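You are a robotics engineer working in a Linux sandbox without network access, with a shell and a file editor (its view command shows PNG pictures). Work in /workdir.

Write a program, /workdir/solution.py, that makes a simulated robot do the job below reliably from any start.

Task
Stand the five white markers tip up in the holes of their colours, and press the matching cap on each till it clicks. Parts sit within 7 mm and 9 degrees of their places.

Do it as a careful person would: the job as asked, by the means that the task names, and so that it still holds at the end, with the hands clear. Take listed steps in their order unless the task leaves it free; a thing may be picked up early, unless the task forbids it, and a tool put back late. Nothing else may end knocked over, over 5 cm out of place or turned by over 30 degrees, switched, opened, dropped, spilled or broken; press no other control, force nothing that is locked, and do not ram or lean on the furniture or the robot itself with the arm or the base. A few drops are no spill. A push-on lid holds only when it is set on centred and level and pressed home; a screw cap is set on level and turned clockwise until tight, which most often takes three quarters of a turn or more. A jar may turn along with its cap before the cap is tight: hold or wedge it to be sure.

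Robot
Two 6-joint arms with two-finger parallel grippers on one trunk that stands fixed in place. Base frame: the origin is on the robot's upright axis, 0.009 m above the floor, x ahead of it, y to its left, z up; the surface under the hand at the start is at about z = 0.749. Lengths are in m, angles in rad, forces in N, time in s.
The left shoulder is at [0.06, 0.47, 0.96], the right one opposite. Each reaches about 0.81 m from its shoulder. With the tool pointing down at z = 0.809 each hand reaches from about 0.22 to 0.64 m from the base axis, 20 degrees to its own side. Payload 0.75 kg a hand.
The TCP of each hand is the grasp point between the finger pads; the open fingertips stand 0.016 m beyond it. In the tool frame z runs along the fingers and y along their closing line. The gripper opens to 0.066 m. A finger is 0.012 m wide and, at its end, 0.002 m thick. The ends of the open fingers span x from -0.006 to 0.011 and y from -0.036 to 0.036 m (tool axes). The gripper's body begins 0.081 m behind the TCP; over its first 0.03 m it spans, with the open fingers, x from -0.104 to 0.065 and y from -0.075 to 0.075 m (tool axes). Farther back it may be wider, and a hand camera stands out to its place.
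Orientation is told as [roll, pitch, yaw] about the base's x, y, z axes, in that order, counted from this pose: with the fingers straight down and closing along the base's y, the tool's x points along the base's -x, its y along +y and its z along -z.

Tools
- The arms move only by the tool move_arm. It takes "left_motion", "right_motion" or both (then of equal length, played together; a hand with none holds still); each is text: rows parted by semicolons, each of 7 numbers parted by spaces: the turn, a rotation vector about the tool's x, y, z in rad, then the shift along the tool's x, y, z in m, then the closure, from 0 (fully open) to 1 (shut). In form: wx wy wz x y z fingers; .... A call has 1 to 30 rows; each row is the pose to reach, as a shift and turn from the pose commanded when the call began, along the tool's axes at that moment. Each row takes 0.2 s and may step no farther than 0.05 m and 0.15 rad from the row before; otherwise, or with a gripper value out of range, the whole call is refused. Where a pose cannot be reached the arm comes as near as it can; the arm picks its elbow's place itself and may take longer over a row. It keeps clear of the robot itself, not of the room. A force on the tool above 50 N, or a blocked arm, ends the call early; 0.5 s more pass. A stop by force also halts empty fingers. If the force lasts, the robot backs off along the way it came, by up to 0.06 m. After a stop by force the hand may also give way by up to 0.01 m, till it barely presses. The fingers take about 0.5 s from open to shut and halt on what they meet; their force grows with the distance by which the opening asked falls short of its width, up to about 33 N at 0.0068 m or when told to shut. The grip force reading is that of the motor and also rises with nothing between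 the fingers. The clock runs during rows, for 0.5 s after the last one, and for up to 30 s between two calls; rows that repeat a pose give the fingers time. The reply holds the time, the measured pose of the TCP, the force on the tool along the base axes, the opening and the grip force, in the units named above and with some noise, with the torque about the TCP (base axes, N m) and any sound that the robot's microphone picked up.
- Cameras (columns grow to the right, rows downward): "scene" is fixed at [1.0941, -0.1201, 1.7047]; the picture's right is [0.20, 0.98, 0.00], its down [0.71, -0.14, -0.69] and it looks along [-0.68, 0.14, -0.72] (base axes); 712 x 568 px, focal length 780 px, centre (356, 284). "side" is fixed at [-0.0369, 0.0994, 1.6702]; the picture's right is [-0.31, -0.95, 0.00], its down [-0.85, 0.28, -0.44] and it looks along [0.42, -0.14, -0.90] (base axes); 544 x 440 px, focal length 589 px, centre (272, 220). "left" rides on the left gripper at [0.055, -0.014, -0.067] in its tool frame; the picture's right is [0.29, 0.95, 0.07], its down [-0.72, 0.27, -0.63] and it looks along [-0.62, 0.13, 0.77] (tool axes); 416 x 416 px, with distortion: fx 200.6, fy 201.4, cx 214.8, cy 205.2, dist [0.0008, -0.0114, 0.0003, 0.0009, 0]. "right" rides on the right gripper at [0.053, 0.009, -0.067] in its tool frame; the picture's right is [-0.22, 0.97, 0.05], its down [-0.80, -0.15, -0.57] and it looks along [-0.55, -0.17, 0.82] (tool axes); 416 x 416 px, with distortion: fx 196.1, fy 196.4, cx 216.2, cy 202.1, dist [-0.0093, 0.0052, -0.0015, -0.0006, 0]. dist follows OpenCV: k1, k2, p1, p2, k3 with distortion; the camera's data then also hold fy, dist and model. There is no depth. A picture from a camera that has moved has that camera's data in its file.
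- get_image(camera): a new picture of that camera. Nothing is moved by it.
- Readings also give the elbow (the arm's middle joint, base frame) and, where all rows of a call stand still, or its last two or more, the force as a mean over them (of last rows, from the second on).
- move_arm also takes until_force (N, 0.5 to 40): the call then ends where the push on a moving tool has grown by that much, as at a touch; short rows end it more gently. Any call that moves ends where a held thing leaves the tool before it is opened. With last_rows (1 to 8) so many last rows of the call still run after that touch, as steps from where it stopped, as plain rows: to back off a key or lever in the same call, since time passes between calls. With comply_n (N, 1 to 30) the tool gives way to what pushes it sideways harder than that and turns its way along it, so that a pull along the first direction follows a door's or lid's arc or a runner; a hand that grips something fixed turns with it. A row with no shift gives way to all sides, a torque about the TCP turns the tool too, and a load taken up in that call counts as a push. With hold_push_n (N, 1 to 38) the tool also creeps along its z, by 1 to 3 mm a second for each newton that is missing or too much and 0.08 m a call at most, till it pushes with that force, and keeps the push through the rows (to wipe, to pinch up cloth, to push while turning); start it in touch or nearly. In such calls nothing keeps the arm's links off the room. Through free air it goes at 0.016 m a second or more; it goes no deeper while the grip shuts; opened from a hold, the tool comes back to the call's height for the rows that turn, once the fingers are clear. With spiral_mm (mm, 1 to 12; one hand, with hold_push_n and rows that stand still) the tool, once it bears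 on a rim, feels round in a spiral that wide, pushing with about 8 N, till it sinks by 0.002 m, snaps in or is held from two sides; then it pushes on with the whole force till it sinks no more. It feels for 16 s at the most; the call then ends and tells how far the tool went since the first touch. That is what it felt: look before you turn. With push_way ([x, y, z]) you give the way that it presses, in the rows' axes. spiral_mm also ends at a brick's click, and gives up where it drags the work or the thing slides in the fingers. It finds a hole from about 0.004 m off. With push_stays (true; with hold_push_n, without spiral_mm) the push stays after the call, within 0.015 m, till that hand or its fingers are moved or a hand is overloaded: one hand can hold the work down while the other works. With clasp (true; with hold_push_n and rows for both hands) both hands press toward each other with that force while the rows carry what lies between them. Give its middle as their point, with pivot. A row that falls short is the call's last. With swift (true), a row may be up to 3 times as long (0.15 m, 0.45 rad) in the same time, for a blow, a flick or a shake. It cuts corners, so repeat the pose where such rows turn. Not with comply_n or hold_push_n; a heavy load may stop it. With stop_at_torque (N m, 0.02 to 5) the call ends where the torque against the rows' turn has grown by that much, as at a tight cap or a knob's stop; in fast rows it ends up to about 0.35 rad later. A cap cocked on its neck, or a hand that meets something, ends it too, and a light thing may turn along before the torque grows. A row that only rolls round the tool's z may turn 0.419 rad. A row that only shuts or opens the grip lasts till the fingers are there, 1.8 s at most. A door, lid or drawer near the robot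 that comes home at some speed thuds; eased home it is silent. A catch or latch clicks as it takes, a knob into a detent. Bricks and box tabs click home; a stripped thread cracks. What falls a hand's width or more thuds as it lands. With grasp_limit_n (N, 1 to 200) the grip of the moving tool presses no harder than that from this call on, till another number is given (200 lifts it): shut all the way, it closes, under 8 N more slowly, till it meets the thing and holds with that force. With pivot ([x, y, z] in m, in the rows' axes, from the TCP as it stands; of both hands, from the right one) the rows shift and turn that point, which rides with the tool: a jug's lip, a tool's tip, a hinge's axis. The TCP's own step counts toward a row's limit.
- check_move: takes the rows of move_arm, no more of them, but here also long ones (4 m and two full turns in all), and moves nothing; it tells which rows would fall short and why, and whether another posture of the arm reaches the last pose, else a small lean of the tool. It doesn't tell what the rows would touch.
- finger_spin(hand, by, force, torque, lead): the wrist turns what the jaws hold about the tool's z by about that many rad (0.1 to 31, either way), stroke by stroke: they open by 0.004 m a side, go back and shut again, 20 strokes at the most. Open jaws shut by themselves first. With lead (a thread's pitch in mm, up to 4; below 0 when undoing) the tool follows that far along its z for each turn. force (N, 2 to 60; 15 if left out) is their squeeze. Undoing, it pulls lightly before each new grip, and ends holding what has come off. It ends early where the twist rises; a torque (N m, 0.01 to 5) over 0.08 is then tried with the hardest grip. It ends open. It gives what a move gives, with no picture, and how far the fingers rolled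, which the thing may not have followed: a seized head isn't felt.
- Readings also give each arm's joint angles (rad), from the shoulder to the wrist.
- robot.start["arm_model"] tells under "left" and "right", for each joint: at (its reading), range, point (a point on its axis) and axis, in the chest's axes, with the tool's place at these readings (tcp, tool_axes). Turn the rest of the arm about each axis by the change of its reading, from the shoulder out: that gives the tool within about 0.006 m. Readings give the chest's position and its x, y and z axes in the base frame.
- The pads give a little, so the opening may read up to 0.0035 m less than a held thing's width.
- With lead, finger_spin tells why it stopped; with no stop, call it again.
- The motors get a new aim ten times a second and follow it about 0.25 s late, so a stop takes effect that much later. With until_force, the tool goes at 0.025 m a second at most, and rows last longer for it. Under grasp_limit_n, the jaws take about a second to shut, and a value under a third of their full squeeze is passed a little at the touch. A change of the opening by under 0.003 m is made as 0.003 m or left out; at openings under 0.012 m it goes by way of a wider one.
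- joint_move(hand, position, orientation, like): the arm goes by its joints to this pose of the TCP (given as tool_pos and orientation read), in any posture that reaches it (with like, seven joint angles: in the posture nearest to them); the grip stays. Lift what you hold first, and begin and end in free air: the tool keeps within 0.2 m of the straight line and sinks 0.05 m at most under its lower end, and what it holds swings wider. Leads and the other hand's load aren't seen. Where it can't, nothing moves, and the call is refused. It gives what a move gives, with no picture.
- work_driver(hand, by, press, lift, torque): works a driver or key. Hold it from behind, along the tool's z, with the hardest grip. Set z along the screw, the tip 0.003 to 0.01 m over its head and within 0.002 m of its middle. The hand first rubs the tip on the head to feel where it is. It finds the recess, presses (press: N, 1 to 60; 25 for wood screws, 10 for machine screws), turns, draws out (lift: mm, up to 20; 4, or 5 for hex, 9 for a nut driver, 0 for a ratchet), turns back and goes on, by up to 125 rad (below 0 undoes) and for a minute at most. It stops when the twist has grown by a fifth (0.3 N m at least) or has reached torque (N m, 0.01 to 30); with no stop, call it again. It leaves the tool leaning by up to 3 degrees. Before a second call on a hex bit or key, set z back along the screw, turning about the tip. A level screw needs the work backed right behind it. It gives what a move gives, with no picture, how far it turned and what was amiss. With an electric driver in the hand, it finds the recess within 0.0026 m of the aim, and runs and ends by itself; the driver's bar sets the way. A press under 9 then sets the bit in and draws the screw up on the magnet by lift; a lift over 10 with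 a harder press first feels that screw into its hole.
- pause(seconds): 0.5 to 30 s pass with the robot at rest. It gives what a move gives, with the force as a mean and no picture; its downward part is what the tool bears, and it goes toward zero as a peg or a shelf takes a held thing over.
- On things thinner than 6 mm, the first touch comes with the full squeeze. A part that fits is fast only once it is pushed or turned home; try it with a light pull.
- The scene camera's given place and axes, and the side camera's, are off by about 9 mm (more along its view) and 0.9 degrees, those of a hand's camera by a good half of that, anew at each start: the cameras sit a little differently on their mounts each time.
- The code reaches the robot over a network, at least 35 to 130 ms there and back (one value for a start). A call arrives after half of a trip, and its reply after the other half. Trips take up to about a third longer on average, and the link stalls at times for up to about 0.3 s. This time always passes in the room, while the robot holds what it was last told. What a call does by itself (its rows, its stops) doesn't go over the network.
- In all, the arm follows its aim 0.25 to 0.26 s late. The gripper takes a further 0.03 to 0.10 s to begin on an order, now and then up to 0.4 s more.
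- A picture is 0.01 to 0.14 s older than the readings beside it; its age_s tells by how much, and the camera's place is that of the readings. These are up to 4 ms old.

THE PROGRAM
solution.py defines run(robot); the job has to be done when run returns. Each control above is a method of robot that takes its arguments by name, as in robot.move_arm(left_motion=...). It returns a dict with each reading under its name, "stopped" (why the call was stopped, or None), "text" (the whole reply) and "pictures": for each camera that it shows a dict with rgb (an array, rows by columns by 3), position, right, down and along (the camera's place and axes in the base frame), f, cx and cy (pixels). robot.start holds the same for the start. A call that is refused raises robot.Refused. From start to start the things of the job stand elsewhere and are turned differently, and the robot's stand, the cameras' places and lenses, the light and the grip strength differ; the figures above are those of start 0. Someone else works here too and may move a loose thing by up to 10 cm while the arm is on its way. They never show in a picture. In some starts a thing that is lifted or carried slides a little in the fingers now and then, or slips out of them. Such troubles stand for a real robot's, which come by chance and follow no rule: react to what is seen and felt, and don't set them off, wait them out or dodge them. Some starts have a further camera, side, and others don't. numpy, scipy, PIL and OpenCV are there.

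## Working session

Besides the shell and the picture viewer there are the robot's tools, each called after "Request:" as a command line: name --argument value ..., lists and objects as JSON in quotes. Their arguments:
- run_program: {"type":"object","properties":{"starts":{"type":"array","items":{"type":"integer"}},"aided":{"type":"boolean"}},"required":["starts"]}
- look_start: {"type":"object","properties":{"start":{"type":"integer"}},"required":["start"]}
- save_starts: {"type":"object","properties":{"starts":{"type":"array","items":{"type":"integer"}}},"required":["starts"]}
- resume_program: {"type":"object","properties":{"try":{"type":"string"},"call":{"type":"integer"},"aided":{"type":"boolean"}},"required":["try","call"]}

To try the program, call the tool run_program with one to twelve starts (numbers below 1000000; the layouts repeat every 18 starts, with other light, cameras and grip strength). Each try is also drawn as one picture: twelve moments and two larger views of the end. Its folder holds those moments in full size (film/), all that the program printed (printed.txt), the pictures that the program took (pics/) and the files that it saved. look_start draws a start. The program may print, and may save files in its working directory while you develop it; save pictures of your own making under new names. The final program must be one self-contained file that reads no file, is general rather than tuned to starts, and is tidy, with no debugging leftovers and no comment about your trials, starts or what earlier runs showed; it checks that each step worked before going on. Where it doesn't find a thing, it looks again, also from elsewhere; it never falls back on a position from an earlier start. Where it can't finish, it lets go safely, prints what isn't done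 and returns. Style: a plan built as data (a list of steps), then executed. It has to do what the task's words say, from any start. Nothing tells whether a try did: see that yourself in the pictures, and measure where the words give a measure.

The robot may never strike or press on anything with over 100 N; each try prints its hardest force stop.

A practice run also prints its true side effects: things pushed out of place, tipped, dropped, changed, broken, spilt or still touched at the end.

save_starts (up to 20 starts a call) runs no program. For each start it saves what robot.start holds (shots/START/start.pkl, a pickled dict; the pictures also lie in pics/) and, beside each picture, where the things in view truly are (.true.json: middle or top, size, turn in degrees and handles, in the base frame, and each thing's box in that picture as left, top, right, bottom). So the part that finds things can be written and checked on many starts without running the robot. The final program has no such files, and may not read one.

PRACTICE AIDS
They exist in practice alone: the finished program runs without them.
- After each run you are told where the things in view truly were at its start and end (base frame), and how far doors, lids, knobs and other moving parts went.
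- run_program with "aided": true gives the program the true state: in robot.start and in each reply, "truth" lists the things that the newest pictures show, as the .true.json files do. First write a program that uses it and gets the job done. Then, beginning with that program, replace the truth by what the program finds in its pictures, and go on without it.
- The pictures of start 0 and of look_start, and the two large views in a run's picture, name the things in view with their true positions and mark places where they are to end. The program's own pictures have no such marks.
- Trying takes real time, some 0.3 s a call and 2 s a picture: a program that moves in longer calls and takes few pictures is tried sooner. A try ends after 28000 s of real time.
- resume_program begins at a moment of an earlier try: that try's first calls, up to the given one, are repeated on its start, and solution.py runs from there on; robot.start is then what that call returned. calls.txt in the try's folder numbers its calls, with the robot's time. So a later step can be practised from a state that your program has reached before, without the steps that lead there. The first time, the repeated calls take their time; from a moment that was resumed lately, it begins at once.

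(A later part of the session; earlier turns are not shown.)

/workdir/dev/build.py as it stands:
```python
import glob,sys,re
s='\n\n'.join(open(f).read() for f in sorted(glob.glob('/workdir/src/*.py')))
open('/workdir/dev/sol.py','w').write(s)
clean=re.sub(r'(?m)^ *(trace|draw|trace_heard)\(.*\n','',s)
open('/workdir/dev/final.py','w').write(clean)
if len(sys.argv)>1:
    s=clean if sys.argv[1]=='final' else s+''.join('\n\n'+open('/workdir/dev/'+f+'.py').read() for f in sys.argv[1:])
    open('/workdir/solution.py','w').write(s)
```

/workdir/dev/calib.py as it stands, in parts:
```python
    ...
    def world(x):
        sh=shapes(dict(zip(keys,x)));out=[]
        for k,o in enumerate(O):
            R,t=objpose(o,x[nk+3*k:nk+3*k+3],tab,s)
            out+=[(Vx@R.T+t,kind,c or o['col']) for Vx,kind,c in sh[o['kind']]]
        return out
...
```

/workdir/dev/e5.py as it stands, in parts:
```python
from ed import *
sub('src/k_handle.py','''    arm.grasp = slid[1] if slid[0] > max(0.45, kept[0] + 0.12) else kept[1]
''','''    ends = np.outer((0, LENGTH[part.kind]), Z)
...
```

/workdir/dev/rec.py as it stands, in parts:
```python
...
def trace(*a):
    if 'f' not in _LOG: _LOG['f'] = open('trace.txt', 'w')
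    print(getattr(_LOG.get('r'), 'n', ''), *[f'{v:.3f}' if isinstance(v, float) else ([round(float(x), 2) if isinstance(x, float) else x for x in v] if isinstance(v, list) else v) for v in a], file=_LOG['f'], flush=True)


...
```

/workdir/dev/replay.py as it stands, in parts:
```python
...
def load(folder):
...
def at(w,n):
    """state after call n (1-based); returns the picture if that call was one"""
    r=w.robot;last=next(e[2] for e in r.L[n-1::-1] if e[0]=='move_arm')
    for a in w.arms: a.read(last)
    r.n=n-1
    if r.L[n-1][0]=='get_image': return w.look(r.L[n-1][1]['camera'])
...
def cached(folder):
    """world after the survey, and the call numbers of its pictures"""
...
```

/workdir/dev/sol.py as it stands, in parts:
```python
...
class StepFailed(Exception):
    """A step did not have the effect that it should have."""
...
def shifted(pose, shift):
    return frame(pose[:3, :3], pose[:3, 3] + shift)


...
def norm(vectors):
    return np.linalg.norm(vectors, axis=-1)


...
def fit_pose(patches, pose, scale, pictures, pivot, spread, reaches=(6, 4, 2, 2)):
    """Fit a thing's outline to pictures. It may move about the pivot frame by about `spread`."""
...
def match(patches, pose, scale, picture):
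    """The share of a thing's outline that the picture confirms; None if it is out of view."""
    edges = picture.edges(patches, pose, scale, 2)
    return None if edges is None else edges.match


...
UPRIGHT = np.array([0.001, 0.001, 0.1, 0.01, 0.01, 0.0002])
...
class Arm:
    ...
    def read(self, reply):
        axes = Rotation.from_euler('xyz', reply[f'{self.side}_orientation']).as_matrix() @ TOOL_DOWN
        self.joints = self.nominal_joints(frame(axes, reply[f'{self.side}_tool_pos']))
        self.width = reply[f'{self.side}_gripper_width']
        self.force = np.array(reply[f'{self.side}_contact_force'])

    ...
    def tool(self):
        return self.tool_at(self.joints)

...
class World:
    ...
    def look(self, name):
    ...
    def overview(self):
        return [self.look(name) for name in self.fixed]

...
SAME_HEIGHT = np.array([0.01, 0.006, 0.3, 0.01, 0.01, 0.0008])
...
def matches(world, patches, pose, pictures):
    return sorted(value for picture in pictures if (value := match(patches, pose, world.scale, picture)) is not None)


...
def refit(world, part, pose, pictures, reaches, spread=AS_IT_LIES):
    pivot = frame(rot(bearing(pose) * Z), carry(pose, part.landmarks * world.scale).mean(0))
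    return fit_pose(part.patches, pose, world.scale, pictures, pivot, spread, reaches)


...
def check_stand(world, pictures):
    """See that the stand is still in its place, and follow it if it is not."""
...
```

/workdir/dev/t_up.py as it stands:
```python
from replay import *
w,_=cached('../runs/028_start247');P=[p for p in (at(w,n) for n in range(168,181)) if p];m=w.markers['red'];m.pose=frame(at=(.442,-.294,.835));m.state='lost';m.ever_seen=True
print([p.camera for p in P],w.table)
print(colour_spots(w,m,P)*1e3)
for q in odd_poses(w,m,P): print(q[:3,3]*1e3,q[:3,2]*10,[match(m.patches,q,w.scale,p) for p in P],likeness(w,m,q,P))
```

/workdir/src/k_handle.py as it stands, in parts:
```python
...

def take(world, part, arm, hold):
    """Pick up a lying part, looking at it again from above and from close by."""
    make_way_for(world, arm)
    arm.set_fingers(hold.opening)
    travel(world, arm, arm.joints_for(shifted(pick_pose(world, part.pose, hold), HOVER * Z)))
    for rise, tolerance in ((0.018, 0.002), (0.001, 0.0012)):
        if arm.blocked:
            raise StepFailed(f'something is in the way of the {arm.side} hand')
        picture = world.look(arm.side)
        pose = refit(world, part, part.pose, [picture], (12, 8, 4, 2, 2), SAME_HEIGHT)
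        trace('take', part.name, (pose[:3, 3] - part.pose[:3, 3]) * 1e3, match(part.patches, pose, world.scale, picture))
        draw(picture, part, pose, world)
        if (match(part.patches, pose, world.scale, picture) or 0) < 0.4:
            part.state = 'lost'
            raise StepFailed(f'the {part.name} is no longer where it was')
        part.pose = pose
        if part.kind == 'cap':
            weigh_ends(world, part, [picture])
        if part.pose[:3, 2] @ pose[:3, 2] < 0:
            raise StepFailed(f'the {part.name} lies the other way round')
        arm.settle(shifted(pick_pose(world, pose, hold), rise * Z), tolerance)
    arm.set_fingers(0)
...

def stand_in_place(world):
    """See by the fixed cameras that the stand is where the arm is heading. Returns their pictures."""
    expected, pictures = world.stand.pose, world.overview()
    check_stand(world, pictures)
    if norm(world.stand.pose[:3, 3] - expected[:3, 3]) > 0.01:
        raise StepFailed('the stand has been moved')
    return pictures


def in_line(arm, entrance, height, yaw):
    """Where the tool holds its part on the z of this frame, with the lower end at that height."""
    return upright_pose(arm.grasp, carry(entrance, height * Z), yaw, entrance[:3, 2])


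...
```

```bash
cd /workdir && python dev/build.py rec m1 m6 && cd dev && python t_up.py; cat ../src/b_things.py; sed -n 1,220p ../src/c_vision.py
```

```text
['scene', 'side', 'right', 'right', 'right'] 0.7649315603616337
[[ 442.  -258.   808.9]
 [ 442.  -242.   804.9]
 [ 438.  -294.   844.9]
 [ 442.  -438.   780.9]
 [ 422.  -250.   776.9]]
[ 438.5 -306.3  857.4] [ 0.4  7.7 -6.4] [0.14705882352941177, 0.24390243902439024, 0.20588235294117646, 0.10975609756097561, 0.5526315789473685] 0
[ 443.6 -229.   794.1] [-0.6 -7.7  6.3] [0.18461538461538463, 0.2894736842105263, 0.2537313432835821, 0.20270270270270271, 0.4666666666666667] 0
[ 422.  -248.3  777.9] [ 2.  -5.4  8.2] [0.3442622950819672, 0.23076923076923078, 0.19696969696969696, 0.2054794520547945, 0.09803921568627451] 0
[ 439.3 -293.5  765. ] [-0.1 -0.  10. ] [0.6229508196721312, 0.6060606060606061, 0.5573770491803278, 0.65625, 0.8780487804878049] 0.2970598738947885
[ 440.  -296.2  850.3] [-2.2  5.  -8.3] [0.2222222222222222, 0.1794871794871795, 0.22, 0.15384615384615385, 0.1956521739130435] 0
# ---------------------------------------------------------------- the things of the job

Paint = namedtuple('Paint', 'hue lowest_hue highest_hue least_saturation')
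PAINTS = {
    'red': Paint(0, -25, 14, 0.42),
    'orange': Paint(27, 14, 48, 0.50),
    'green': Paint(112, 80, 160, 0.27),
    'blue': Paint(218, 195, 240, 0.33),
    'purple': Paint(272, 246, 305, 0.27),
}
COLOURS = tuple(PAINTS)

# Nominal sizes. The survey measures the factor by which the real ones differ.
LENGTH = {'marker': 0.1265, 'cap': 0.0342}
HALF_WIDTH = 0.0074
SHOULDER = 0.0961
BUTT_MIDDLE, BAND_MIDDLE = 0.0097, 0.0883
HOLE_PITCH = 0.0385
HOLE_DEPTH = 0.0386
STAND_SIZE = np.array([0.205, 0.058, 0.0458])

RIM = 32
Patch = namedtuple('Patch', 'points ends hollow')


def rim(height, radius, squareness=2.0):
    """Points round a circle or a rounded square, given in millimetres."""
    angles = np.arange(RIM) * 2 * np.pi / RIM
    c, s = np.cos(angles), np.sin(angles)
    reach = radius / (abs(c) ** squareness + abs(s) ** squareness) ** (1 / squareness)
    return np.c_[reach * c, reach * s, np.full(RIM, height)] / 1000


def solid(profile, squareness, *ends):
    """A convex coloured piece. An end is free, flush with a white piece or at a step to one."""
    return Patch(np.vstack([rim(z, r, squareness) for z, r in profile]), ends, False)


BUTT = solid([(0, 5.7), (1.5, 6.8), (19.3, 6.95)], 3.8, 'free', 'flush')
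BAND = solid([(80.5, 6.9), (95.1, 6.9), (96.1, 6.1)], 3.8, 'flush', 'step')
NIB = solid([(114.4, 2.45), (121.5, 1.85), (126.5, 0.3)], 2.0, 'step', 'free')
CAP = solid([(0, 7.05), (20, 7.12), (28, 7.0), (33, 6.2), (34.2, 4.8)], 3.2, 'free', 'free')
RING = (Patch(rim(0, 15.15), (), False), Patch(rim(0, 9.6), (), True))


class Part:
    """A marker or a cap. Its state is 'lost', 'lying', 'held', 'placed' or, of a cap, 'home'."""

    def __init__(self, kind, colour):
        self.kind, self.colour = kind, colour
        self.name = f'{colour} {kind}'
        self.pose, self.state, self.ever_seen = None, 'lost', False
        self.certainty, self.approach = 0, None
        self.patches = [(patch, colour) for patch in ((BUTT, BAND, NIB) if kind == 'marker' else (CAP,))]
        self.landmarks = np.outer([BUTT_MIDDLE, BAND_MIDDLE] if kind == 'marker' else [LENGTH[kind] / 2], Z)


class Stand:
    """The block with the holes. Its origin is in the middle of its top, its x along the row."""

    kind = name = 'stand'

    def __init__(self, order):
        self.pose, self.order = None, order
        self.holes = {colour: (i - 2) * HOLE_PITCH * X for i, colour in enumerate(order)}
        self.patches = [(ring._replace(points=ring.points + at), colour)
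                        for colour, at in self.holes.items() for ring in RING]
        self.landmarks = np.array(list(self.holes.values()))
# ---------------------------------------------------------------- pictures

EDGE_INSET = 0.3
FINEST_GRAIN = 0.0007
MAP_CELL = 0.0015
MAP_GRID = np.stack(np.meshgrid(np.arange(0.12, 0.80, MAP_CELL), np.arange(-0.7, 0.7, MAP_CELL),
                                indexing='ij'), -1)

Blob = namedtuple('Blob', 'centre area axis')
Edges = namedtuple('Edges', 'points slopes misses solid match')


def given_pose(data):
    return frame(Rotation.from_matrix(np.c_[data['right'], data['down'], data['along']]).as_matrix(), data['position'])


def colour_labels(hue, vividness):
    """For each pixel, the number of the paint that it shows, or 0."""
    labels = np.zeros(hue.shape, np.uint8)
    for label, paint in enumerate(PAINTS.values(), 1):
        labels[(vividness > paint.least_saturation) & (hue >= paint.lowest_hue) & (hue < paint.highest_hue)] = label
    return labels


class Picture:
    """A white-balanced picture with its lens and the best known pose of its camera."""

    def __init__(self, camera, data, table, whites):
        self.camera = camera
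        self.lens = np.array([[data['f'], 0, data['cx'] - 0.5],
                              [0, data.get('fy', data['f']), data['cy'] - 0.5], [0, 0, 1]])
        self.distortion = np.array(data.get('dist', np.zeros(5)), float)
        self.pose = given_pose(data)
        self.joints = self.opening = None
        self.inset = EDGE_INSET
        self.size = np.array(data['rgb'].shape[1::-1])
        self.hidden = np.zeros(data['rgb'].shape[:2], np.uint8)
        rgb = cv2.GaussianBlur(data['rgb'].astype(np.float32), (0, 0), 0.6)
        if len(whites) < 12:
            whites.append(self.table_colour(rgb, table))
        self.rgb = rgb / np.median(whites, 0)
        hue, saturation, value = cv2.split(cv2.cvtColor(self.rgb, cv2.COLOR_RGB2HSV))
        hue = (hue + 40) % 360 - 40
        self.greys = np.uint8(saturation < 0.22) * np.uint8(1 + (value > 0.45))
        self.labels = colour_labels(hue, saturation * np.minimum(value / 0.3, 1))
        self.faint_labels = colour_labels(hue, saturation * np.minimum(value / 0.15, 1) / 0.7)

    def table_colour(self, rgb, table):
        grid = MAP_GRID[100:270:6, 130:-130:6].reshape(-1, 2)
        pixels = self.project(np.c_[grid, np.full(len(grid), table)])
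        inside = self.contains(pixels)
        colours = sample(rgb, pixels[inside]) if inside.sum() > 50 else rgb[::4, ::4].reshape(-1, 3)
        brightness = colours.min(1)
        return np.median(colours[brightness >= 0.75 * np.percentile(brightness, 90)], 0) + 1e-3

    @property
    def eye(self):
        return self.pose[:3, 3]

    def project(self, points):
        local = (points - self.eye) @ self.pose[:3, :3]
        depth = np.maximum(local[..., 2], 1e-3)
        x, y = local[..., 0] / depth, local[..., 1] / depth
        r = np.minimum(x * x + y * y, 3.5)
        k1, k2, p1, p2, k3 = self.distortion
        gain = 1 + r * (k1 + r * (k2 + r * k3)) + 2 * np.clip(p1 * y + p2 * x, -0.01, 0.01)
        return np.stack([x * gain + p2 * r, y * gain + p1 * r], -1) * np.diag(self.lens)[:2] + self.lens[:2, 2]

    def contains(self, pixels, border=2):
        return ((pixels >= border) & (pixels < self.size - 1 - border)).all(-1)

    def shows(self, pixels):
        return self.contains(pixels) & (sample(self.hidden, pixels) == 0)

    def from_above(self, image, height):
        """An image of this camera, redrawn as a map of the level plane at that height."""
        return sample(image, self.project(np.dstack([MAP_GRID, np.full(MAP_GRID.shape[:2], height)])))

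    def blobs(self, height, least_width=0.0):
        """The patches of each colour, as they would lie on the level plane at that height."""
        labels = self.from_above(self.labels, height)
        kernel = np.ones((2 * int(least_width / MAP_CELL / 2) + 1,) * 2, np.uint8)
        found = {colour: [] for colour in COLOURS}
        for label, colour in enumerate(COLOURS, 1):
            mask = cv2.morphologyEx((labels == label).astype(np.uint8), cv2.MORPH_OPEN, kernel)
            for contour in cv2.findContours(mask, cv2.RETR_EXTERNAL, cv2.CHAIN_APPROX_SIMPLE)[0]:
                m = cv2.moments(cv2.convexHull(contour))
                area = m['m00'] * MAP_CELL ** 2
                if 60e-6 < area < 2000e-6:
                    centre = MAP_GRID[0, 0] + MAP_CELL * np.array([m['m01'], m['m10']]) / m['m00']
                    axis = np.arctan2(2 * m['mu11'], m['mu02'] - m['mu20']) / 2
                    found[colour].append(Blob(np.r_[centre, height], area, rot(axis * Z) @ X))
        return found

    def outline(self, points, patch):
        """Points along the border that a convex patch shows, with their outward normals."""
        pixels = self.project(points)
        if not self.contains(pixels).any() or abs(pixels).max() > 1500:
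            return None
        first = cv2.convexHull(pixels.astype(np.float32), returnPoints=False)[:, 0]
        second = np.roll(first, -1)
        outward = (pixels[first] + pixels[second]) / 2 - pixels.mean(0)
        rims = points.reshape(-1, RIM, 3)
        for (index, neighbour), end in zip(((0, 1), (len(rims) - 1, -2)), patch.ends):
            centre = rims[index].mean(0)
            inward = rims[neighbour].mean(0) - centre
            if end == 'free' or inward @ (centre - self.eye) < 0:
                continue
            keep = (first // RIM != index) | (second // RIM != index)
            first, second, outward = first[keep], second[keep], outward[keep]
            if end == 'flush':
                facing = (unit(rims[index] - centre) * unit(self.eye - rims[index])).sum(1)
                near = np.flatnonzero(facing > 0.45)
                arc = rims[index][near]
                first, second = np.r_[first, index * RIM + near], np.r_[second, index * RIM + (near + 1) % RIM]
                outward = np.r_[outward, self.project(arc) - self.project(arc + 0.05 * inward)]
        sides = pixels[second] - pixels[first]
        reached = np.cumsum(norm(sides))
        if len(sides) < 2 or reached[-1] < 5:
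            return None
        normals = unit(sides[:, ::-1] * (1, -1))
        normals *= np.sign((normals * outward).sum(1, keepdims=True)) * (-1 if patch.hollow else 1)
        stations = np.arange(1, reached[-1], 2.0)
        side = np.searchsorted(reached, stations)
        back = ((reached[side] - stations) / norm(sides)[side])[:, None]
        return points[first[side]] * back + points[second[side]] * (1 - back), normals[side]

    def colour_edges(self, pixels, normals, colour, reach):
        """How far along each normal that colour ends, and whether it does within reach."""
        track = tracks(pixels, normals, reach)
        tint = np.cos(np.radians(PAINTS[colour].hue - np.array([0, 120, 240]))) * 2 / 3
        vivid, faint = (sample(image, track) == COLOURS.index(colour) + 1 for image in (self.labels, self.faint_labels))
        return steepest_fall(sample(self.rgb, track) @ tint, faint, ~vivid & self.shows(track))

    def slopes(self, points, normals):
        """Pixels that the points move along their normals for each metre along x, y and z."""
        moved = self.project(points[:, None] + 1e-5 * np.eye(3)) - self.project(points)[:, None]
        return (moved * normals[:, None]).sum(-1) / 1e-5

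    def edges(self, patches, pose, scale, reach):
        """Compare the outline of a thing at that pose with the picture. None if it is out of view.

        Lengths count in pixels or, from close by, where gloss and shade blur an edge, in coarser grains.
        """
        rows, hits, shown, total = [], 0, 0, 0
        for patch, colour in patches:
            border = self.outline(carry(pose, patch.points * scale), patch)
            if border is None:
                continue
            points, normals = border
            pixels, slopes = self.project(points), self.slopes(points, normals)
            grain = max(1, FINEST_GRAIN * np.median(norm(slopes)))
            offsets, found = self.colour_edges(pixels, normals * grain, colour, reach)
            is_solid = np.full(len(points), bool(patch.ends))
            misses = -offsets - is_solid * self.inset / grain
            visible = self.shows(pixels) & self.shows(pixels + 2.5 * grain * normals)
            rows.append(np.c_[points, slopes / grain, misses, is_solid][found & visible])
            hits += (found & visible & (abs(misses) < 1.2)).sum()
            shown, total = shown + visible.sum(), total + len(points)
        if shown < max(8, 0.15 * total):
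            return None
        rows = np.vstack(rows)
        return Edges(rows[:, :3], rows[:, 3:6], rows[:, 6], rows[:, 7], hits / shown)


def sample(image, pixels):
    where = np.clip(pixels, -9, 9999).astype(np.float32).reshape(len(pixels), -1, 2)
    mode = cv2.INTER_NEAREST if image.dtype == np.uint8 else cv2.INTER_LINEAR
    return cv2.remap(image, where, None, mode).reshape(pixels.shape[:-1] + image.shape[2:])


def tracks(pixels, normals, reach):
    """Search lines across an outline, in steps of half a pixel."""
    return pixels[:, None] + np.arange(-reach - 2.5, reach + 2.6, 0.5)[:, None] * normals[:, None]


def steepest_fall(values, inside, outside):
    """Where on each search line the values fall from an inside to an outside stretch."""
    fall = values[:, :-2] - values[:, 2:]
    core = fall[:, 4:-4]
    offsets = (np.arange(core.shape[1]) - core.shape[1] // 2) / 2
    peaks = (inside[:, :-10] | inside[:, 2:-8]) & outside[:, 10:] & (core >= fall[:, 3:-5]) & (core >= fall[:, 5:-3])
    strength = np.where(peaks, core, 0) / (1 + (offsets / offsets[-1]) ** 2)
    best = strength.argmax(1)
    around = np.take_along_axis(fall, best[:, None] + np.arange(9), 1)
    weights = np.maximum(around - 0.3 * around[:, 4:5], 0)
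    return offsets[best] + weights @ np.linspace(-2, 2, 9) / (weights.sum(1) + 1e-9), strength.max(1) > 0.008


def twist_slopes(points, slopes):
    return np.c_[np.cross(points, slopes), slopes]


def robust_weights(misses, reach):
    return 1 / np.sqrt(1 + (misses / (0.25 * reach)) ** 2)


def fit_pose(patches, pose, scale, pictures, pivot, spread, reaches=(6, 4, 2, 2)):
    """Fit a thing's outline to pictures. It may move about the pivot frame by about `spread`."""
    twist, local = np.zeros(6), inverse(pivot) @ pose
    prior = 1 / np.r_[spread, np.full(len(pictures), 0.25)] ** 2
    for reach in reaches:
        normal, gradient = np.diag(prior), np.r_[twist, np.zeros(len(pictures))] * prior
        for picture, own_inset in zip(pictures, np.eye(len(pictures))):
            edges = picture.edges(patches, pose, scale, reach)
            if edges is not None:
                slopes = twist_slopes(carry(inverse(pivot), edges.points) - twist[3:], edges.slopes @ pivot[:3, :3])
                weights = robust_weights(edges.misses, reach)
                rows = np.c_[slopes, np.outer(edges.solid, own_inset)] * weights[:, None]
                normal += rows.T @ rows
                gradient += rows.T @ (edges.misses * weights)
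        twist -= np.linalg.solve(normal, gradient)[:6]
        pose = pivot @ from_twist(twist) @ local
    return pose


def match(patches, pose, scale, picture):
    """The share of a thing's outline that the picture confirms; None if it is out of view."""
    edges = picture.edges(patches, pose, scale, 2)
    return None if edges is None else edges.match
```

Request:
run_program --starts '[251,252]'

```text
start 251: the program ran to its end; ended at 967 s after 698 calls; force stops 0; side effects: none; picture: runs/030_start251/film.png
truly, at the start (base frame, m): marker stand middle [0.543, 0.026, 0.773], turned -167.0 degrees; red brush marker middle [0.432, -0.173, 0.756], turned 102.0 degrees; orange brush marker middle [0.447, 0.143, 0.756], turned -91.0 degrees; green brush marker middle [0.378, 0.026, 0.756], turned -173.0 degrees; blue brush marker middle [0.438, -0.105, 0.756], turned 78.0 degrees; purple brush marker middle [0.458, 0.227, 0.756], turned -121.0 degrees; red marker cap middle [0.439, -0.246, 0.756], turned -142.0 degrees; orange marker cap middle [0.349, -0.258, 0.756], turned -37.0 degrees; green marker cap middle [0.356, 0.288, 0.756], turned -117.0 degrees; blue marker cap middle [0.315, 0.084, 0.756], turned 142.0 degrees; purple marker cap middle [0.504, 0.272, 0.756], turned -101.0 degrees; flower print scrap middle [0.654, 0.256, 0.751], turned -156.0 degrees; white thumb nut middle [0.349, -0.39, 0.777], turned -84.0 degrees; runner cover middle [0.35, -0.391, 0.765], turned -84.0 degrees; refill middle [0.349, -0.387, 0.76], turned -84.0 degrees; purple runner middle [0.35, -0.391, 0.766], turned -84.0 degrees
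truly, at the end (base frame, m): marker stand middle [0.543, 0.026, 0.773], turned -166.0 degrees; red brush marker middle [0.616, 0.044, 0.822], turned -105.0 degrees; orange brush marker middle [0.579, 0.035, 0.821], turned -77.0 degrees; green brush marker middle [0.542, 0.025, 0.821], turned -16.0 degrees; blue brush marker middle [0.504, 0.016, 0.82], turned -3.0 degrees; purple brush marker middle [0.468, 0.006, 0.82], turned -159.0 degrees; red marker cap middle [0.615, 0.045, 0.873], turned 164.0 degrees; orange marker cap middle [0.578, 0.035, 0.872], turned 16.0 degrees; green marker cap middle [0.541, 0.025, 0.871], turned 101.0 degrees; blue marker cap middle [0.503, 0.016, 0.871], turned 101.0 degrees; purple marker cap middle [0.467, 0.006, 0.87], turned 85.0 degrees; white thumb nut middle [0.349, -0.39, 0.777], turned -84.0 degrees; runner cover middle [0.35, -0.391, 0.765], turned -84.0 degrees; refill middle [0.349, -0.387, 0.76], turned -84.0 degrees; purple runner middle [0.35, -0.391, 0.766], turned -84.0 degrees; cassette middle [0.515, -0.462, 0.757], turned -132.0 degrees
truly, parts that move: tape runner roller turns from 0 (shut) to 360 (open) degrees: -0 at the start, -0 to -0 on the way, -0 at the end
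Trying to stand the red marker in its hole: test stood.
Trying to stand the orange marker in its hole: test stood.
Trying to put the red cap on: test stood.
Trying to put the orange cap on: test stood.
All five markers stand in their holes, capped.

start 252: the program ran to its end; ended at 984 s after 664 calls; force stops 0; side effects: none; picture: runs/030_start252/film.png
truly, at the start (base frame, m): marker stand middle [0.422, 0.051, 0.773], turned -91.0 degrees; red brush marker middle [0.396, 0.197, 0.757], turned 95.0 degrees; orange brush marker middle [0.375, -0.184, 0.757], turned 72.0 degrees; green brush marker middle [0.348, 0.244, 0.757], turned -75.0 degrees; blue brush marker middle [0.322, 0.007, 0.757], turned 23.0 degrees; purple brush marker middle [0.416, -0.089, 0.757], turned 90.0 degrees; red marker cap middle [0.489, -0.133, 0.757], turned -6.0 degrees; orange marker cap middle [0.338, 0.281, 0.757], turned 30.0 degrees; green marker cap middle [0.281, -0.03, 0.757], turned 123.0 degrees; blue marker cap middle [0.448, 0.27, 0.757], turned -73.0 degrees; purple marker cap middle [0.483, 0.083, 0.757], turned -79.0 degrees; white thumb nut middle [0.388, -0.387, 0.778], turned -80.0 degrees; runner cover middle [0.388, -0.389, 0.765], turned -80.0 degrees; refill middle [0.388, -0.385, 0.761], turned -80.0 degrees; purple runner middle [0.388, -0.389, 0.767], turned -80.0 degrees; cassette middle [0.487, -0.378, 0.758], turned -88.0 degrees
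truly, at the end (base frame, m): marker stand middle [0.395, 0.066, 0.773], turned -92.0 degrees; red brush marker middle [0.399, 0.144, 0.821], turned -93.0 degrees; orange brush marker middle [0.397, 0.105, 0.821], turned 107.0 degrees; green brush marker middle [0.396, 0.066, 0.821], turned -93.0 degrees; blue brush marker middle [0.394, 0.026, 0.821], turned -92.0 degrees; purple brush marker middle [0.392, -0.011, 0.821], turned -93.0 degrees; red marker cap middle [0.399, 0.144, 0.873], turned -171.0 degrees; orange marker cap middle [0.397, 0.105, 0.873], turned -92.0 degrees; green marker cap middle [0.396, 0.066, 0.873], turned -173.0 degrees; blue marker cap middle [0.394, 0.026, 0.873], turned 177.0 degrees; purple marker cap middle [0.392, -0.011, 0.873], turned -137.0 degrees; white thumb nut middle [0.388, -0.387, 0.778], turned -80.0 degrees; runner cover middle [0.388, -0.389, 0.765], turned -80.0 degrees; refill middle [0.388, -0.385, 0.761], turned -80.0 degrees; purple runner middle [0.388, -0.389, 0.767], turned -80.0 degrees; cassette middle [0.487, -0.378, 0.758], turned -88.0 degrees
truly, parts that move: tape runner roller turns from 0 (shut) to 360 (open) degrees: 0 at the start, 0 to 0 on the way, 0 at the end
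Trying to stand the red marker in its hole: test stood.
Trying to stand the red marker in its hole: the red marker is no longer where it was.
Trying to stand the orange marker in its hole: test stood.
Trying to put the orange cap on: test stood.
Trying to put the purple cap on: test stood.
All five markers stand in their holes, capped.
```

```bash
cd /workdir; grep -n -E " stand |STEP|FAILED|plan|take|gripped" runs/030_start252/trace.txt | cut -c1-200 | head -90
```

```text
1:0 STEP survey the table
19:62 STEP keep the orange marker within reach
20:62 STEP keep the green marker within reach
21:62 STEP keep the blue marker within reach
22:62 STEP keep the purple marker within reach
23:62 STEP keep the red cap within reach
24:62 STEP keep the orange cap within reach
25:62 STEP keep the green cap within reach
26:62 STEP keep the blue cap within reach
27:62 STEP keep the purple cap within reach
28:64 stand [-0.  0.  0.] [1.0, 1.0]
29:64 plan purple cap -0.722 left (0.019, 0.15, 0, 0, 0.024) [1.0, 0.85, 0.72, 1.0, 0.85, 0.72] ('left', (0.017, 0.35, -0.35, 3.141592653589793, 0.02), array([500.9, 182.8, 757.7]))
30:67 take purple cap [-1.   0.5 -0.1] 0.848
32:71 take purple cap [0.4 0.3 0. ] 1.000
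34:75 gripped 0.016 [ 6.6 -3.4  0.2] [ 2.6 -0.3 14. ] [-13.7  -0.4   8.2] [53.9  0.5 19.3]
36:84 plan purple cap 1.000 left (0.019, 0.42, 0, 0, 0.024) [1.0, 0.85, 0.72, 1.0, 0.85, 0.72] None
37:84 STEP stand the red marker in its hole
38:86 stand [-26.8  14.7   0. ] [0.18, 1.0]
39:86 plan red marker -0.633 right (0.052, 0.42, -0.1, 0, 0.024) [1.0, 0.85, 0.72, 0.88, 0.74, 0.63] ('left', (0.035, 0.6, 0, 3.141592653589793, 0.024), array([528.8, 318.2, 757.7]))
40:88 take red marker [-0.2  0.8  0.2] 0.900
41:90 take red marker [ 0.1 -0.1  0.2] 0.895
42:93 gripped 0.014 [ 2.8 -1.1  0.3] [ 2.5  0.6 11.3] [-27.    0.5  -8.7] [47.4  0.2 32.2]
44:100 plan red marker 0.918 left (0.052, 0.42, 0, 0, 0.024) [1.0, 0.85, 0.72, 0.88, 0.74, 0.63] None
45:103 take red marker [-0.3 -0.4  0.9] 0.955
46:105 take red marker [ 0.  -0.1  1.3] 0.969
47:108 gripped 0.014 [-7.1  3.6  0. ] [ 1.  -0.1 11.8] [49.3 -0.1 33.6] [-52.2   0.  -23.6]
49:115 FAILED STOOD red marker [534.1 254.5 752.2]
50:115 FAILED stand the red marker in its hole test stood
51:115 STEP find the red marker
52:118 stand [-0.1 -0.   0. ] [0.99, 1.0]
57:127 STEP stand the red marker in its hole
58:129 stand [-0.  0.  0.] [0.99, 1.0]
59:129 plan red marker -1 left (0.052, 0.42, 0, 0, 0.024) [1.0, 0.85, 0.72, 0.88, 0.74, 0.63] ('left', (0.065, 0.6, 0, 0.0, 0.024), array([544.5, 190.4, 757.7]))
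60:132 take red marker [ 0. -0.  0.] 0.000
61:132 FAILED stand the red marker in its hole the red marker is no longer where it was
62:132 STEP find the red marker
63:136 stand [-0. -0.  0.] [1.0, 1.0]
68:144 STEP stand the orange marker in its hole
69:146 stand [-0.  0.  0.] [0.99, 1.0]
70:146 plan orange marker 0.945 right (0.052, 0.42, 0, 0, 0.024) [1.0, 0.85, 0.72, 0.94, 0.82, 0.7] None
71:151 take orange marker [-0.5  0.6  0.3] 0.950
72:153 take orange marker [ 0.1 -0.1 -0.2] 0.941
73:156 gripped 0.014 [-1.5 -1.3  1.7] [ 1.2  0.3 11.2] [49.5  0.2 33. ] [-52.2   0.1 -23.6]
75:165 FAILED STOOD orange marker [ 376.8 -184.8  752.2]
76:165 FAILED stand the orange marker in its hole test stood
77:166 STEP find the orange marker
78:169 stand [-0. -0.  0.] [1.0, 1.0]
83:181 STEP stand the orange marker in its hole
84:183 stand [-0. -0.  0.] [1.0, 1.0]
85:183 plan orange marker -1 left (0.052, 0.42, 0, 0, 0.024) [1.0, 0.85, 0.72, 0.95, 0.82, 0.7] ('right', (0.065, 0.6, 0, 0.0, 0.024), array([ 309.6, -161.9,  757.7]))
86:186 take orange marker [-0.4 -0.6  0.2] 0.800
87:188 take orange marker [-0.2  0.2  0.3] 0.929
88:190 gripped 0.014 [3.6 1.1 3.5] [ 2.7  0.7 10.1] [-35.    0.7  64.6] [ 32.7  -0.  -47.1]
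90:198 plan orange marker 0.945 right (0.052, 0.42, 0, 0, 0.024) [1.0, 0.85, 0.72, 0.95, 0.82, 0.7] None
91:201 take orange marker [-2.2 -0.4  0.2] 0.945
92:203 take orange marker [-0.  -0.   0.2] 0.926
93:205 gripped 0.014 [1.5 0.9 4. ] [ 1.7 -0.6 11.9] [50.1 -0.5 33.4] [-52.4  -0.1 -23.3]
95:211 stand [0. 0. 0.] [1.0, 1.0]
103:223 STEP stand the green marker in its hole
104:225 stand [-0.1 -0.4  0.1] [0.96, 0.99]
106:225 plan green marker 1.000 left (0.052, 0.42, 0, 0, 0.024) [1.0, 0.85, 0.72, 0.99, 0.84, 0.72] None
107:230 take green marker [0.1 0.  0.2] 0.985
108:232 take green marker [0.  0.3 0.1] 0.969
109:238 gripped 0.014 [ 4.1 -1.8  0. ] [ 2.1  0.8 11.4] [50.5  0.8 32.9] [-52.4  -0.1 -23.3]
111:244 stand [-0.  0.  0.] [0.96, 0.97]
119:253 STEP stand the blue marker in its hole
120:255 stand [-0.5  0.7  0.1] [0.92, 0.93]
122:255 plan blue marker 0.122 right (0.052, 0.42, 0.1, 0, 0.024) [1.0, 0.85, 0.72, 1.0, 0.85, 0.72] ('right', (0.058, 0, 0.12, 0, 0.024), array([ 342.9, -201.4,  757.7]))
123:260 take blue marker [0.2 0.2 0. ] 0.978
124:262 take blue marker [-0.2 -0.2 -0.3] 0.941
125:264 gripped 0.014 [-1.3 -3.2  1.2] [ 2.1  2.2 11.9] [61.2  2.1 11.8] [-57.3   0.1   0.1]
127:272 plan blue marker 1.000 right (0.052, 0.42, 0, 0, 0.024) [1.0, 0.85, 0.72, 1.0, 0.85, 0.72] None
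128:274 take blue marker [-0.6 -0.2  0. ] 0.967
129:277 take blue marker [-0.1 -0.1 -0. ] 0.906
130:280 gripped 0.014 [0.  0.1 2. ] [ 1.6 -0.2 11.7] [50.1 -0.2 33.2] [-52.4   0.  -23.2]
132:286 stand [0.  0.  0.1] [0.91, 0.94]
140:296 STEP stand the purple marker in its hole
141:298 stand [-0.  -0.   0.1] [0.86, 0.89]
142:298 plan purple marker 1.000 right (0.052, 0.42, 0, 0, 0.024) [1.0, 0.85, 0.72, 1.0, 0.85, 0.72] None
143:302 take purple marker [-0.2  0.4 -0. ] 0.922
144:304 take purple marker [-0.1 -0.1 -0.2] 0.933
145:309 gripped 0.014 [-0.5  1.4 -0.8] [ 2.2  0.6 12. ] [50.5  0.4 33.6] [-52.3   0.2 -23.4]
147:316 stand [-0.  -0.   0.1] [0.87, 0.91]
155:330 STEP stand the red marker in its hole
156:332 stand [-0.1 -0.3  0.1] [0.83, 0.88]
157:332 plan red marker -0.722 left (0.052, 0.42, -0.1, 0, 0.024) [1.0, 0.85, 0.72, -0.34, -0.23, -0.2] ('left', (0.035, 0, 0, 0, 0.024), array([514.9, 102.5, 757.7]))
158:337 take red marker [ 0.1 -0.1 -0.2] 0.986
159:340 take red marker [-0.  -0.  -0.2] 0.868
160:345 gripped 0.014 [ 2.4 -1.5 -0.4] [ 1.7 -0.3 10.4] [37.4 -0.4 10.4] [-57.3   0.   -0.1]
162:353 plan red marker 0.974 left (0.052, 0.42, 0, 0, 0.024) [1.0, 0.85, 0.72, -0.34, -0.23, -0.2] None
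```

View /workdir/runs/030_start252/film.png

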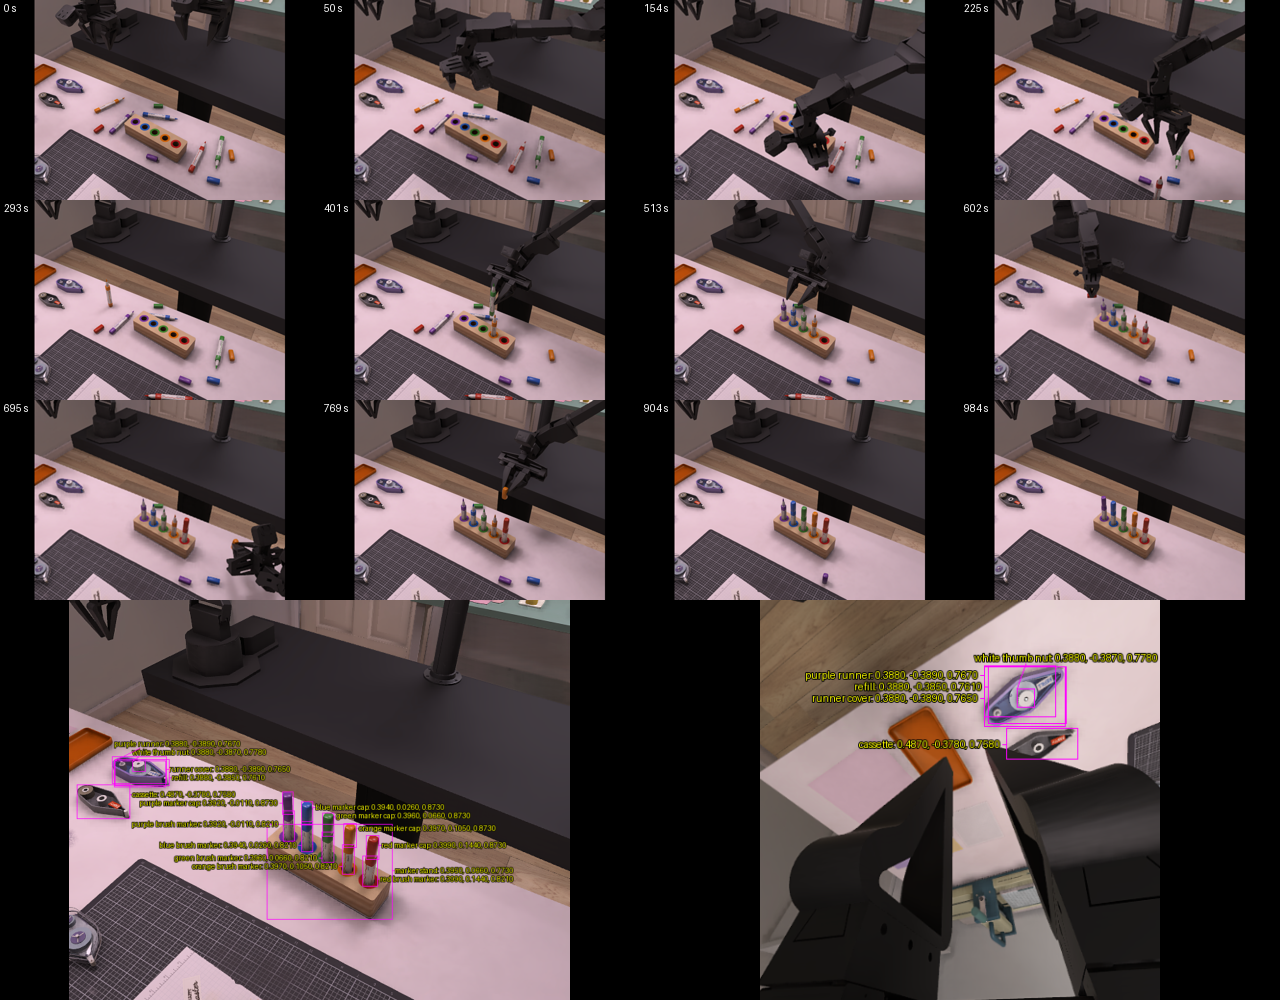

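```bash
cd /workdir/dev && cat > t_st.py <<'E'
from replay import *
w,_=cached('../runs/030_start252')
old=w.stand.pose;new=shifted(old,np.array([-.0268,.0147,0]))
for n in range(62,88):
    p=at(w,n);a=w.arms[0]
    if p:
        f=fit_pose(w.stand.patches,new,w.scale,[p],new,UPRIGHT)
        print(n,p.camera,match(w.stand.patches,old,w.scale,p),match(w.stand.patches,f,w.scale,p),w.robot.L[n-1][2]['file'])
    else: print(n,'move',a.tool[:3,3]*1e3,a.force,a.width)
E
python t_st.py; grep -n " stand " ../runs/029_start252/trace.txt | head -4
```

```text
62 move [ 338.2  474.6 1025.9] [ 0.   0.2 -2.6] 0.066
63 scene 0.9968454258675079 0.10897435897435898 ../runs/030_start252/pics/078_scene.png
64 side 1.0 0.14761904761904762 ../runs/030_start252/pics/079_side.png
65 move [ 337.9  475.5 1027.7] [-1.9  0.4 -1.6] 0.0201
66 move [489.8  88.6 828.9] [-7.3  3.7 -0.3] 0.0201
67 left 0.0 1.0 ../runs/030_start252/pics/083_left.png
68 move [486.8  89.7 784.4] [ 1.  -0.3  2.2] 0.0201
69 move [491.   88.1 786.9] [ 0.7 -0.4 -2.4] 0.0201
70 move [489.4  88.7 785.9] [ 8.8 -4.4 -2.4] 0.0201
71 left 0.0 1.0 ../runs/030_start252/pics/087_left.png
72 move [491.   88.9 769.8] [-7.3  4.2  0.3] 0.0201
73 move [490.4  89.1 769.1] [ 8.1 -5.3 -3.5] 0.0201
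74 move [489.3  89.9 769.2] [ 8.6 -5.1 -3.6] 0.0201
75 move [489.4  90.  769.3] [ 6.6 -3.4  0.2] 0.0158
76 move [488.5  91.4 828.5] [ 0.5  0.6 -2.8] 0.0158
77 left 0.0 1.0 ../runs/030_start252/pics/094_left.png
78 move [497.8 172.8 826.4] [-2.9  1.1  1.2] 0.0139
79 move [497.  198.4 798.8] [ 1.5 -1.   1.9] 0.0139
80 move [499.4 195.7 775.2] [-5.1  2.2  1.4] 0.0139
81 move [500.4 194.9 771.5] [-3.   1.1  3.8] 0.0139
82 move [500.  193.2 770.6] [ 1.8 -0.6  2.2] 0.0198
83 move [498.3 195.9 829.1] [ 1.3 -0.4 -3.3] 0.0198
84 move [498.3 195.9 829.2] [ 0.3 -0.7 -3.3] 0.0239
85 scene 0.0 0.19032258064516128 ../runs/030_start252/pics/104_scene.png
86 side 0.0 1.0 ../runs/030_start252/pics/105_side.png
87 move [438.9 200.1 826.8] [ 8.3 -4.4 -3.2] 0.0239
28:64 stand [-0.   0.1  0. ] [1.0, 1.0]
37:81 STEP stand the red marker in its hole
38:83 stand [ 0.  -0.1  0. ] [0.19, 1.0]
47:100 FAILED stand the red marker in its hole test stood
```

```bash
cd /workdir && cat dev/ed.py && python - <<'E'
import sys; sys.path.insert(0,'dev')
f='src/k_handle.py';s=open(f).read()
old=s[s.index('def stand_in_place(world):'):s.index('def in_line(')]
s=s.replace(old,'')
new='''def stand_in_place(world, *close_ups):
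    """See that the stand is where the arm expects it. Returns the fixed cameras' pictures."""
    expected, pictures = world.stand.pose, world.overview()
    check_stand(world, [*pictures, *close_ups])
    if norm(world.stand.pose[:3, 3] - expected[:3, 3]) > 0.01:
        raise StepFailed('the stand has been moved')
    return pictures


'''
s=s.replace('def take(world, part, arm, hold):',new+'def take(world, part, arm, hold):')
a='''        picture = world.look(arm.side)
        pose = refit(world, part, part.pose, [picture], (12, 8, 4, 2, 2), SAME_HEIGHT)
'''
assert a in s
s=s.replace(a,'''        picture = world.look(arm.side)
        if min(matches(world, world.stand.patches, world.stand.pose, [picture]), default=1) < 0.2:
            trace('stand doubted')
            stand_in_place(world, picture)
        pose = refit(world, part, part.pose, [picture], (12, 8, 4, 2, 2), SAME_HEIGHT)
''')
open(f,'w').write(s)
E
python dev/build.py && cd dev && cat > t_st2.py <<'E'
from replay import *
import glob
for f in sorted(glob.glob('../runs/027_start*'))[:8]+['../runs/030_start252']:
    w,_=cached(f);out=[]
    for l in open(f+'/trace.txt'):
        t=l.split()
        if t[1]=='take':
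            p=at(w,int(t[0]));m=match(w.stand.patches,w.stand.pose,w.scale,p)
            if m is not None and m<.2:
                o=w.stand.pose;check_stand(w,[p]);out.append(f'<{m:.2f} {norm(w.stand.pose[:3,3]-o[:3,3])*1e3:.1f}>')
                if '252' not in f: w.stand.pose=o
            else: out.append('-' if m is None else f'{m:.1f}')
    print(f[-3:],' '.join(out),flush=True)
E
python t_st2.py; cat ../src/d_find.py
```

```text
def sub(f,a,b):
    f='/workdir/'+f;s=open(f).read();assert a in s,(f,a);open(f,'w').write(s.replace(a,b))
def cut(f,a,b,new):
    f='/workdir/'+f;s=open(f).read();i=s.index(a);j=s.index(b,i) if b else len(s);open(f,'w').write(s[:i]+new+s[j:])
233 - - - - - - - - 0.7 - - - - - - - - - - - - - - - 0.7 - - -
234 1.0 0.9 1.0 1.0 - - - - 1.0 - 0.7 1.0 - - 1.0 - - - - - - - 0.8 0.9
235 - - 0.9 - - - 0.9 - - - - - - - - - 0.5 0.4 - - - - - - - -
236 1.0 0.9 0.6 - - - - - - - - 1.0 0.9 - - 0.8 - 1.0 - - - - - 0.8 0.9 0.8 - 0.8 - - - 0.8 -
237 0.8 - - - 1.0 - - - - - 0.9 - 1.0 - - - - - - - - - - - - - - -
238 1.0 0.9 1.0 1.0 - - 0.7 0.8 - - - - 1.0 - 0.8 - 1.0 - 0.7 0.9 - - - - 1.0 - 0.9 - - - 0.9 - 0.7 -
239 0.9 0.6 0.9 - 1.0 1.0 - - - - - - - - 0.5 - 0.6 - 0.7 - - - - - - - - -
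240 1.0 - 1.0 - - - - - 0.9 - - - - - - - - - 0.7 - - -
252 <0.00 0.0> <0.00 0.0> <0.00 0.0> <0.00 0.0> - - - <0.00 0.0> - - - - - <0.00 0.0> - <0.00 0.0> <0.00 0.0> <0.00 0.0> <0.00 0.0> <0.00 0.0> <0.00 0.0> - - <0.00 0.0> - - - - - - - - - - - <0.00 0.0> - - - <0.00 0.0> - <0.00 0.0> - <0.00 0.0> -
# ---------------------------------------------------------------- finding things

Sighting = namedtuple('Sighting', 'thing pose quality picture pixels')
ON_TABLE = np.array([0.02, 0.02, 0.3, 0.01, 0.01, 0.001])
UPRIGHT = np.array([0.001, 0.001, 0.1, 0.01, 0.01, 0.0002])
NEAR_TABLE = np.array([0.08, 0.08, 0.3, 0.03, 0.03, 0.02])


def lying_pose(middle, axis, length):
    return sloping_pose(middle, axis * (1, 1, 0) + 1e-9 * X, length / 2)


def sloping_pose(point, axis, along):
    """The pose, with its y level, of a part that has this point at that distance along it."""
    axes = rot(heading(axis) * Z) @ rot(angle_between(Z, axis) * Y)
    return frame(axes, point - axes[:, 2] * along)


def bearing(pose):
    """The way in which a part points over the table; of an upright one, the way in which it faces."""
    return heading(pose[:3, 1]) - np.pi / 2


def sighting(thing, pose, scale, picture):
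    quality = match(thing.patches, pose, scale, picture) or 0
    return Sighting(thing, pose, quality, picture, picture.project(carry(pose, thing.landmarks * scale)))


def barrel_is_white(pose, scale, picture):
    along = np.linspace(0.028, 0.072, 12)[:, None] * Z
    pixels = picture.project(carry(pose, np.vstack([along + side * Y for side in (-0.004, 0, 0.004)]) * scale))
    pixels = pixels[picture.shows(pixels)]
    return len(pixels) > 0 and np.percentile(sample(picture.rgb, pixels).min(1), 60) > 0.45


def guesses(part, blobs, scale):
    """Poses in which a lying part would give some of these blobs."""
    length = LENGTH[part.kind] * scale
    if part.kind == 'cap':
        return [lying_pose(blob.centre, blob.axis, length) for blob in blobs if blob.area > 200e-6]
    apart = (BAND_MIDDLE - BUTT_MIDDLE) * scale
    share = (length / 2 - BUTT_MIDDLE * scale) / apart
    return [lying_pose(butt.centre + share * (band.centre - butt.centre), band.centre - butt.centre, length)
            for butt, band in itertools.permutations(blobs, 2)
            if 0.75 < norm(band.centre - butt.centre) / apart < 1.3]


def sight_parts(parts, picture, table, scale, spread):
    blobs = picture.blobs(table + HALF_WIDTH, least_width=0.004)
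    sightings = []
    for part in parts:
        for pose in guesses(part, blobs[part.colour], scale):
            pivot = frame(at=carry(pose, part.landmarks).mean(0))
            seen = sighting(part, fit_pose(part.patches, pose, scale, [picture], pivot, spread), scale, picture)
            if seen.quality > 0.6 and (part.kind == 'cap' or barrel_is_white(seen.pose, scale, picture)):
                sightings.append(seen)
    return sightings


def sight_stand(picture, table, scale, spread):
    """Look for five rings of different colours, evenly spaced in a row."""
    rings = [(colour, blob.centre) for colour, blobs in picture.blobs(table + STAND_SIZE[2] * scale).items()
             for blob in blobs if blob.area > 300e-6]
    sightings = []
    for (_, a), (_, b) in itertools.combinations(rings, 2):
        if not 0.75 < norm(b - a) / (4 * HOLE_PITCH) < 1.3:
            continue
        order = tuple(colour for place in np.linspace(a, b, 5) for colour, at in rings if norm(at - place) < 0.008)
        if sorted(order) == sorted(COLOURS):
            stand, pose = Stand(order), frame(rot(heading(b - a) * Z), (a + b) / 2)
            pose = fit_pose(stand.patches, pose, scale, [picture], pose, spread)
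            sightings.append(sighting(stand, pose, scale, picture))
    return [seen for seen in sightings if seen.quality > 0.5]


def most_agreed(sightings):
    """The sighting that most others of the same thing bear out."""
    marks = np.array([carry(seen.pose, seen.thing.landmarks) for seen in sightings])
    nearness = np.exp(-(norm(marks[:, None] - marks).max(-1) / 0.05) ** 2)
    return sightings[np.argmax(nearness @ [seen.quality - 0.45 for seen in sightings])]


def landmark_misses(seen, pose, scale):
    """How far a thing's landmarks, at this pose, are from where a sighting had them."""
    points = carry(pose, seen.thing.landmarks * scale)
    misses = (seen.picture.project(points) - seen.pixels).ravel()
    points, normals = points.repeat(2, 0), np.tile(np.eye(2), (len(points), 1))
    return Edges(points, seen.picture.slopes(points, normals), misses, 0 * misses, seen.quality)
```

```bash
cd /workdir && cat runs/0{18,19,26,27,28,30}_*/trace.txt | awk '$2=="hole"{print $NF}' | sort | uniq -c | head -12; echo; for f in runs/026_*/trace.txt; do awk '$2=="stand"{printf "%s ", $NF} END{print ""}' $f; done; python - <<'E'
import glob,pickle
print(sum('side' in pickle.load(open(f,'rb'))['pictures'] for f in glob.glob('/workdir/shots/*/start.pkl')),len(glob.glob('/workdir/shots/*/start.pkl')))
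E
```

```text
      1 0.290
      1 0.464
      1 0.465
      1 0.481
      1 0.580
      1 0.607
      1 0.609
      1 0.622
      1 0.659
      1 0.669
      1 0.682
      1 0.688

[0.99] [0.99] [0.99] [0.94] [0.93] [0.81] [0.83] [0.71] [0.71] [0.59] [0.59] [0.48] [0.49] [0.49] [0.49] [0.48] [0.48] [0.48] [0.48] [0.47] [0.47] 
[0.91] [0.92] [0.89] [0.88] [0.85] [0.86] [0.8] [0.81] [0.71] [0.69] [0.59] [0.6] [0.59] [0.59] [0.58] [0.58] [0.56] [0.59] [0.58] [0.56] 
[0.98] [0.99] [0.95] [0.95] [0.91] [0.91] [0.87] [0.88] [0.82] [0.83] [0.78] [0.78] [0.77] [0.78] [0.77] [0.77] [0.77] [0.77] [0.77] [0.77] 
[0.94] [0.95] [0.91] [0.95] [0.91] [0.91] [0.87] [0.87] [0.82] [0.83] [0.82] [0.78] [0.78] [0.78] [0.78] [0.77] [0.77] [0.77] [0.77] [0.78] [0.78] 
73 73
```

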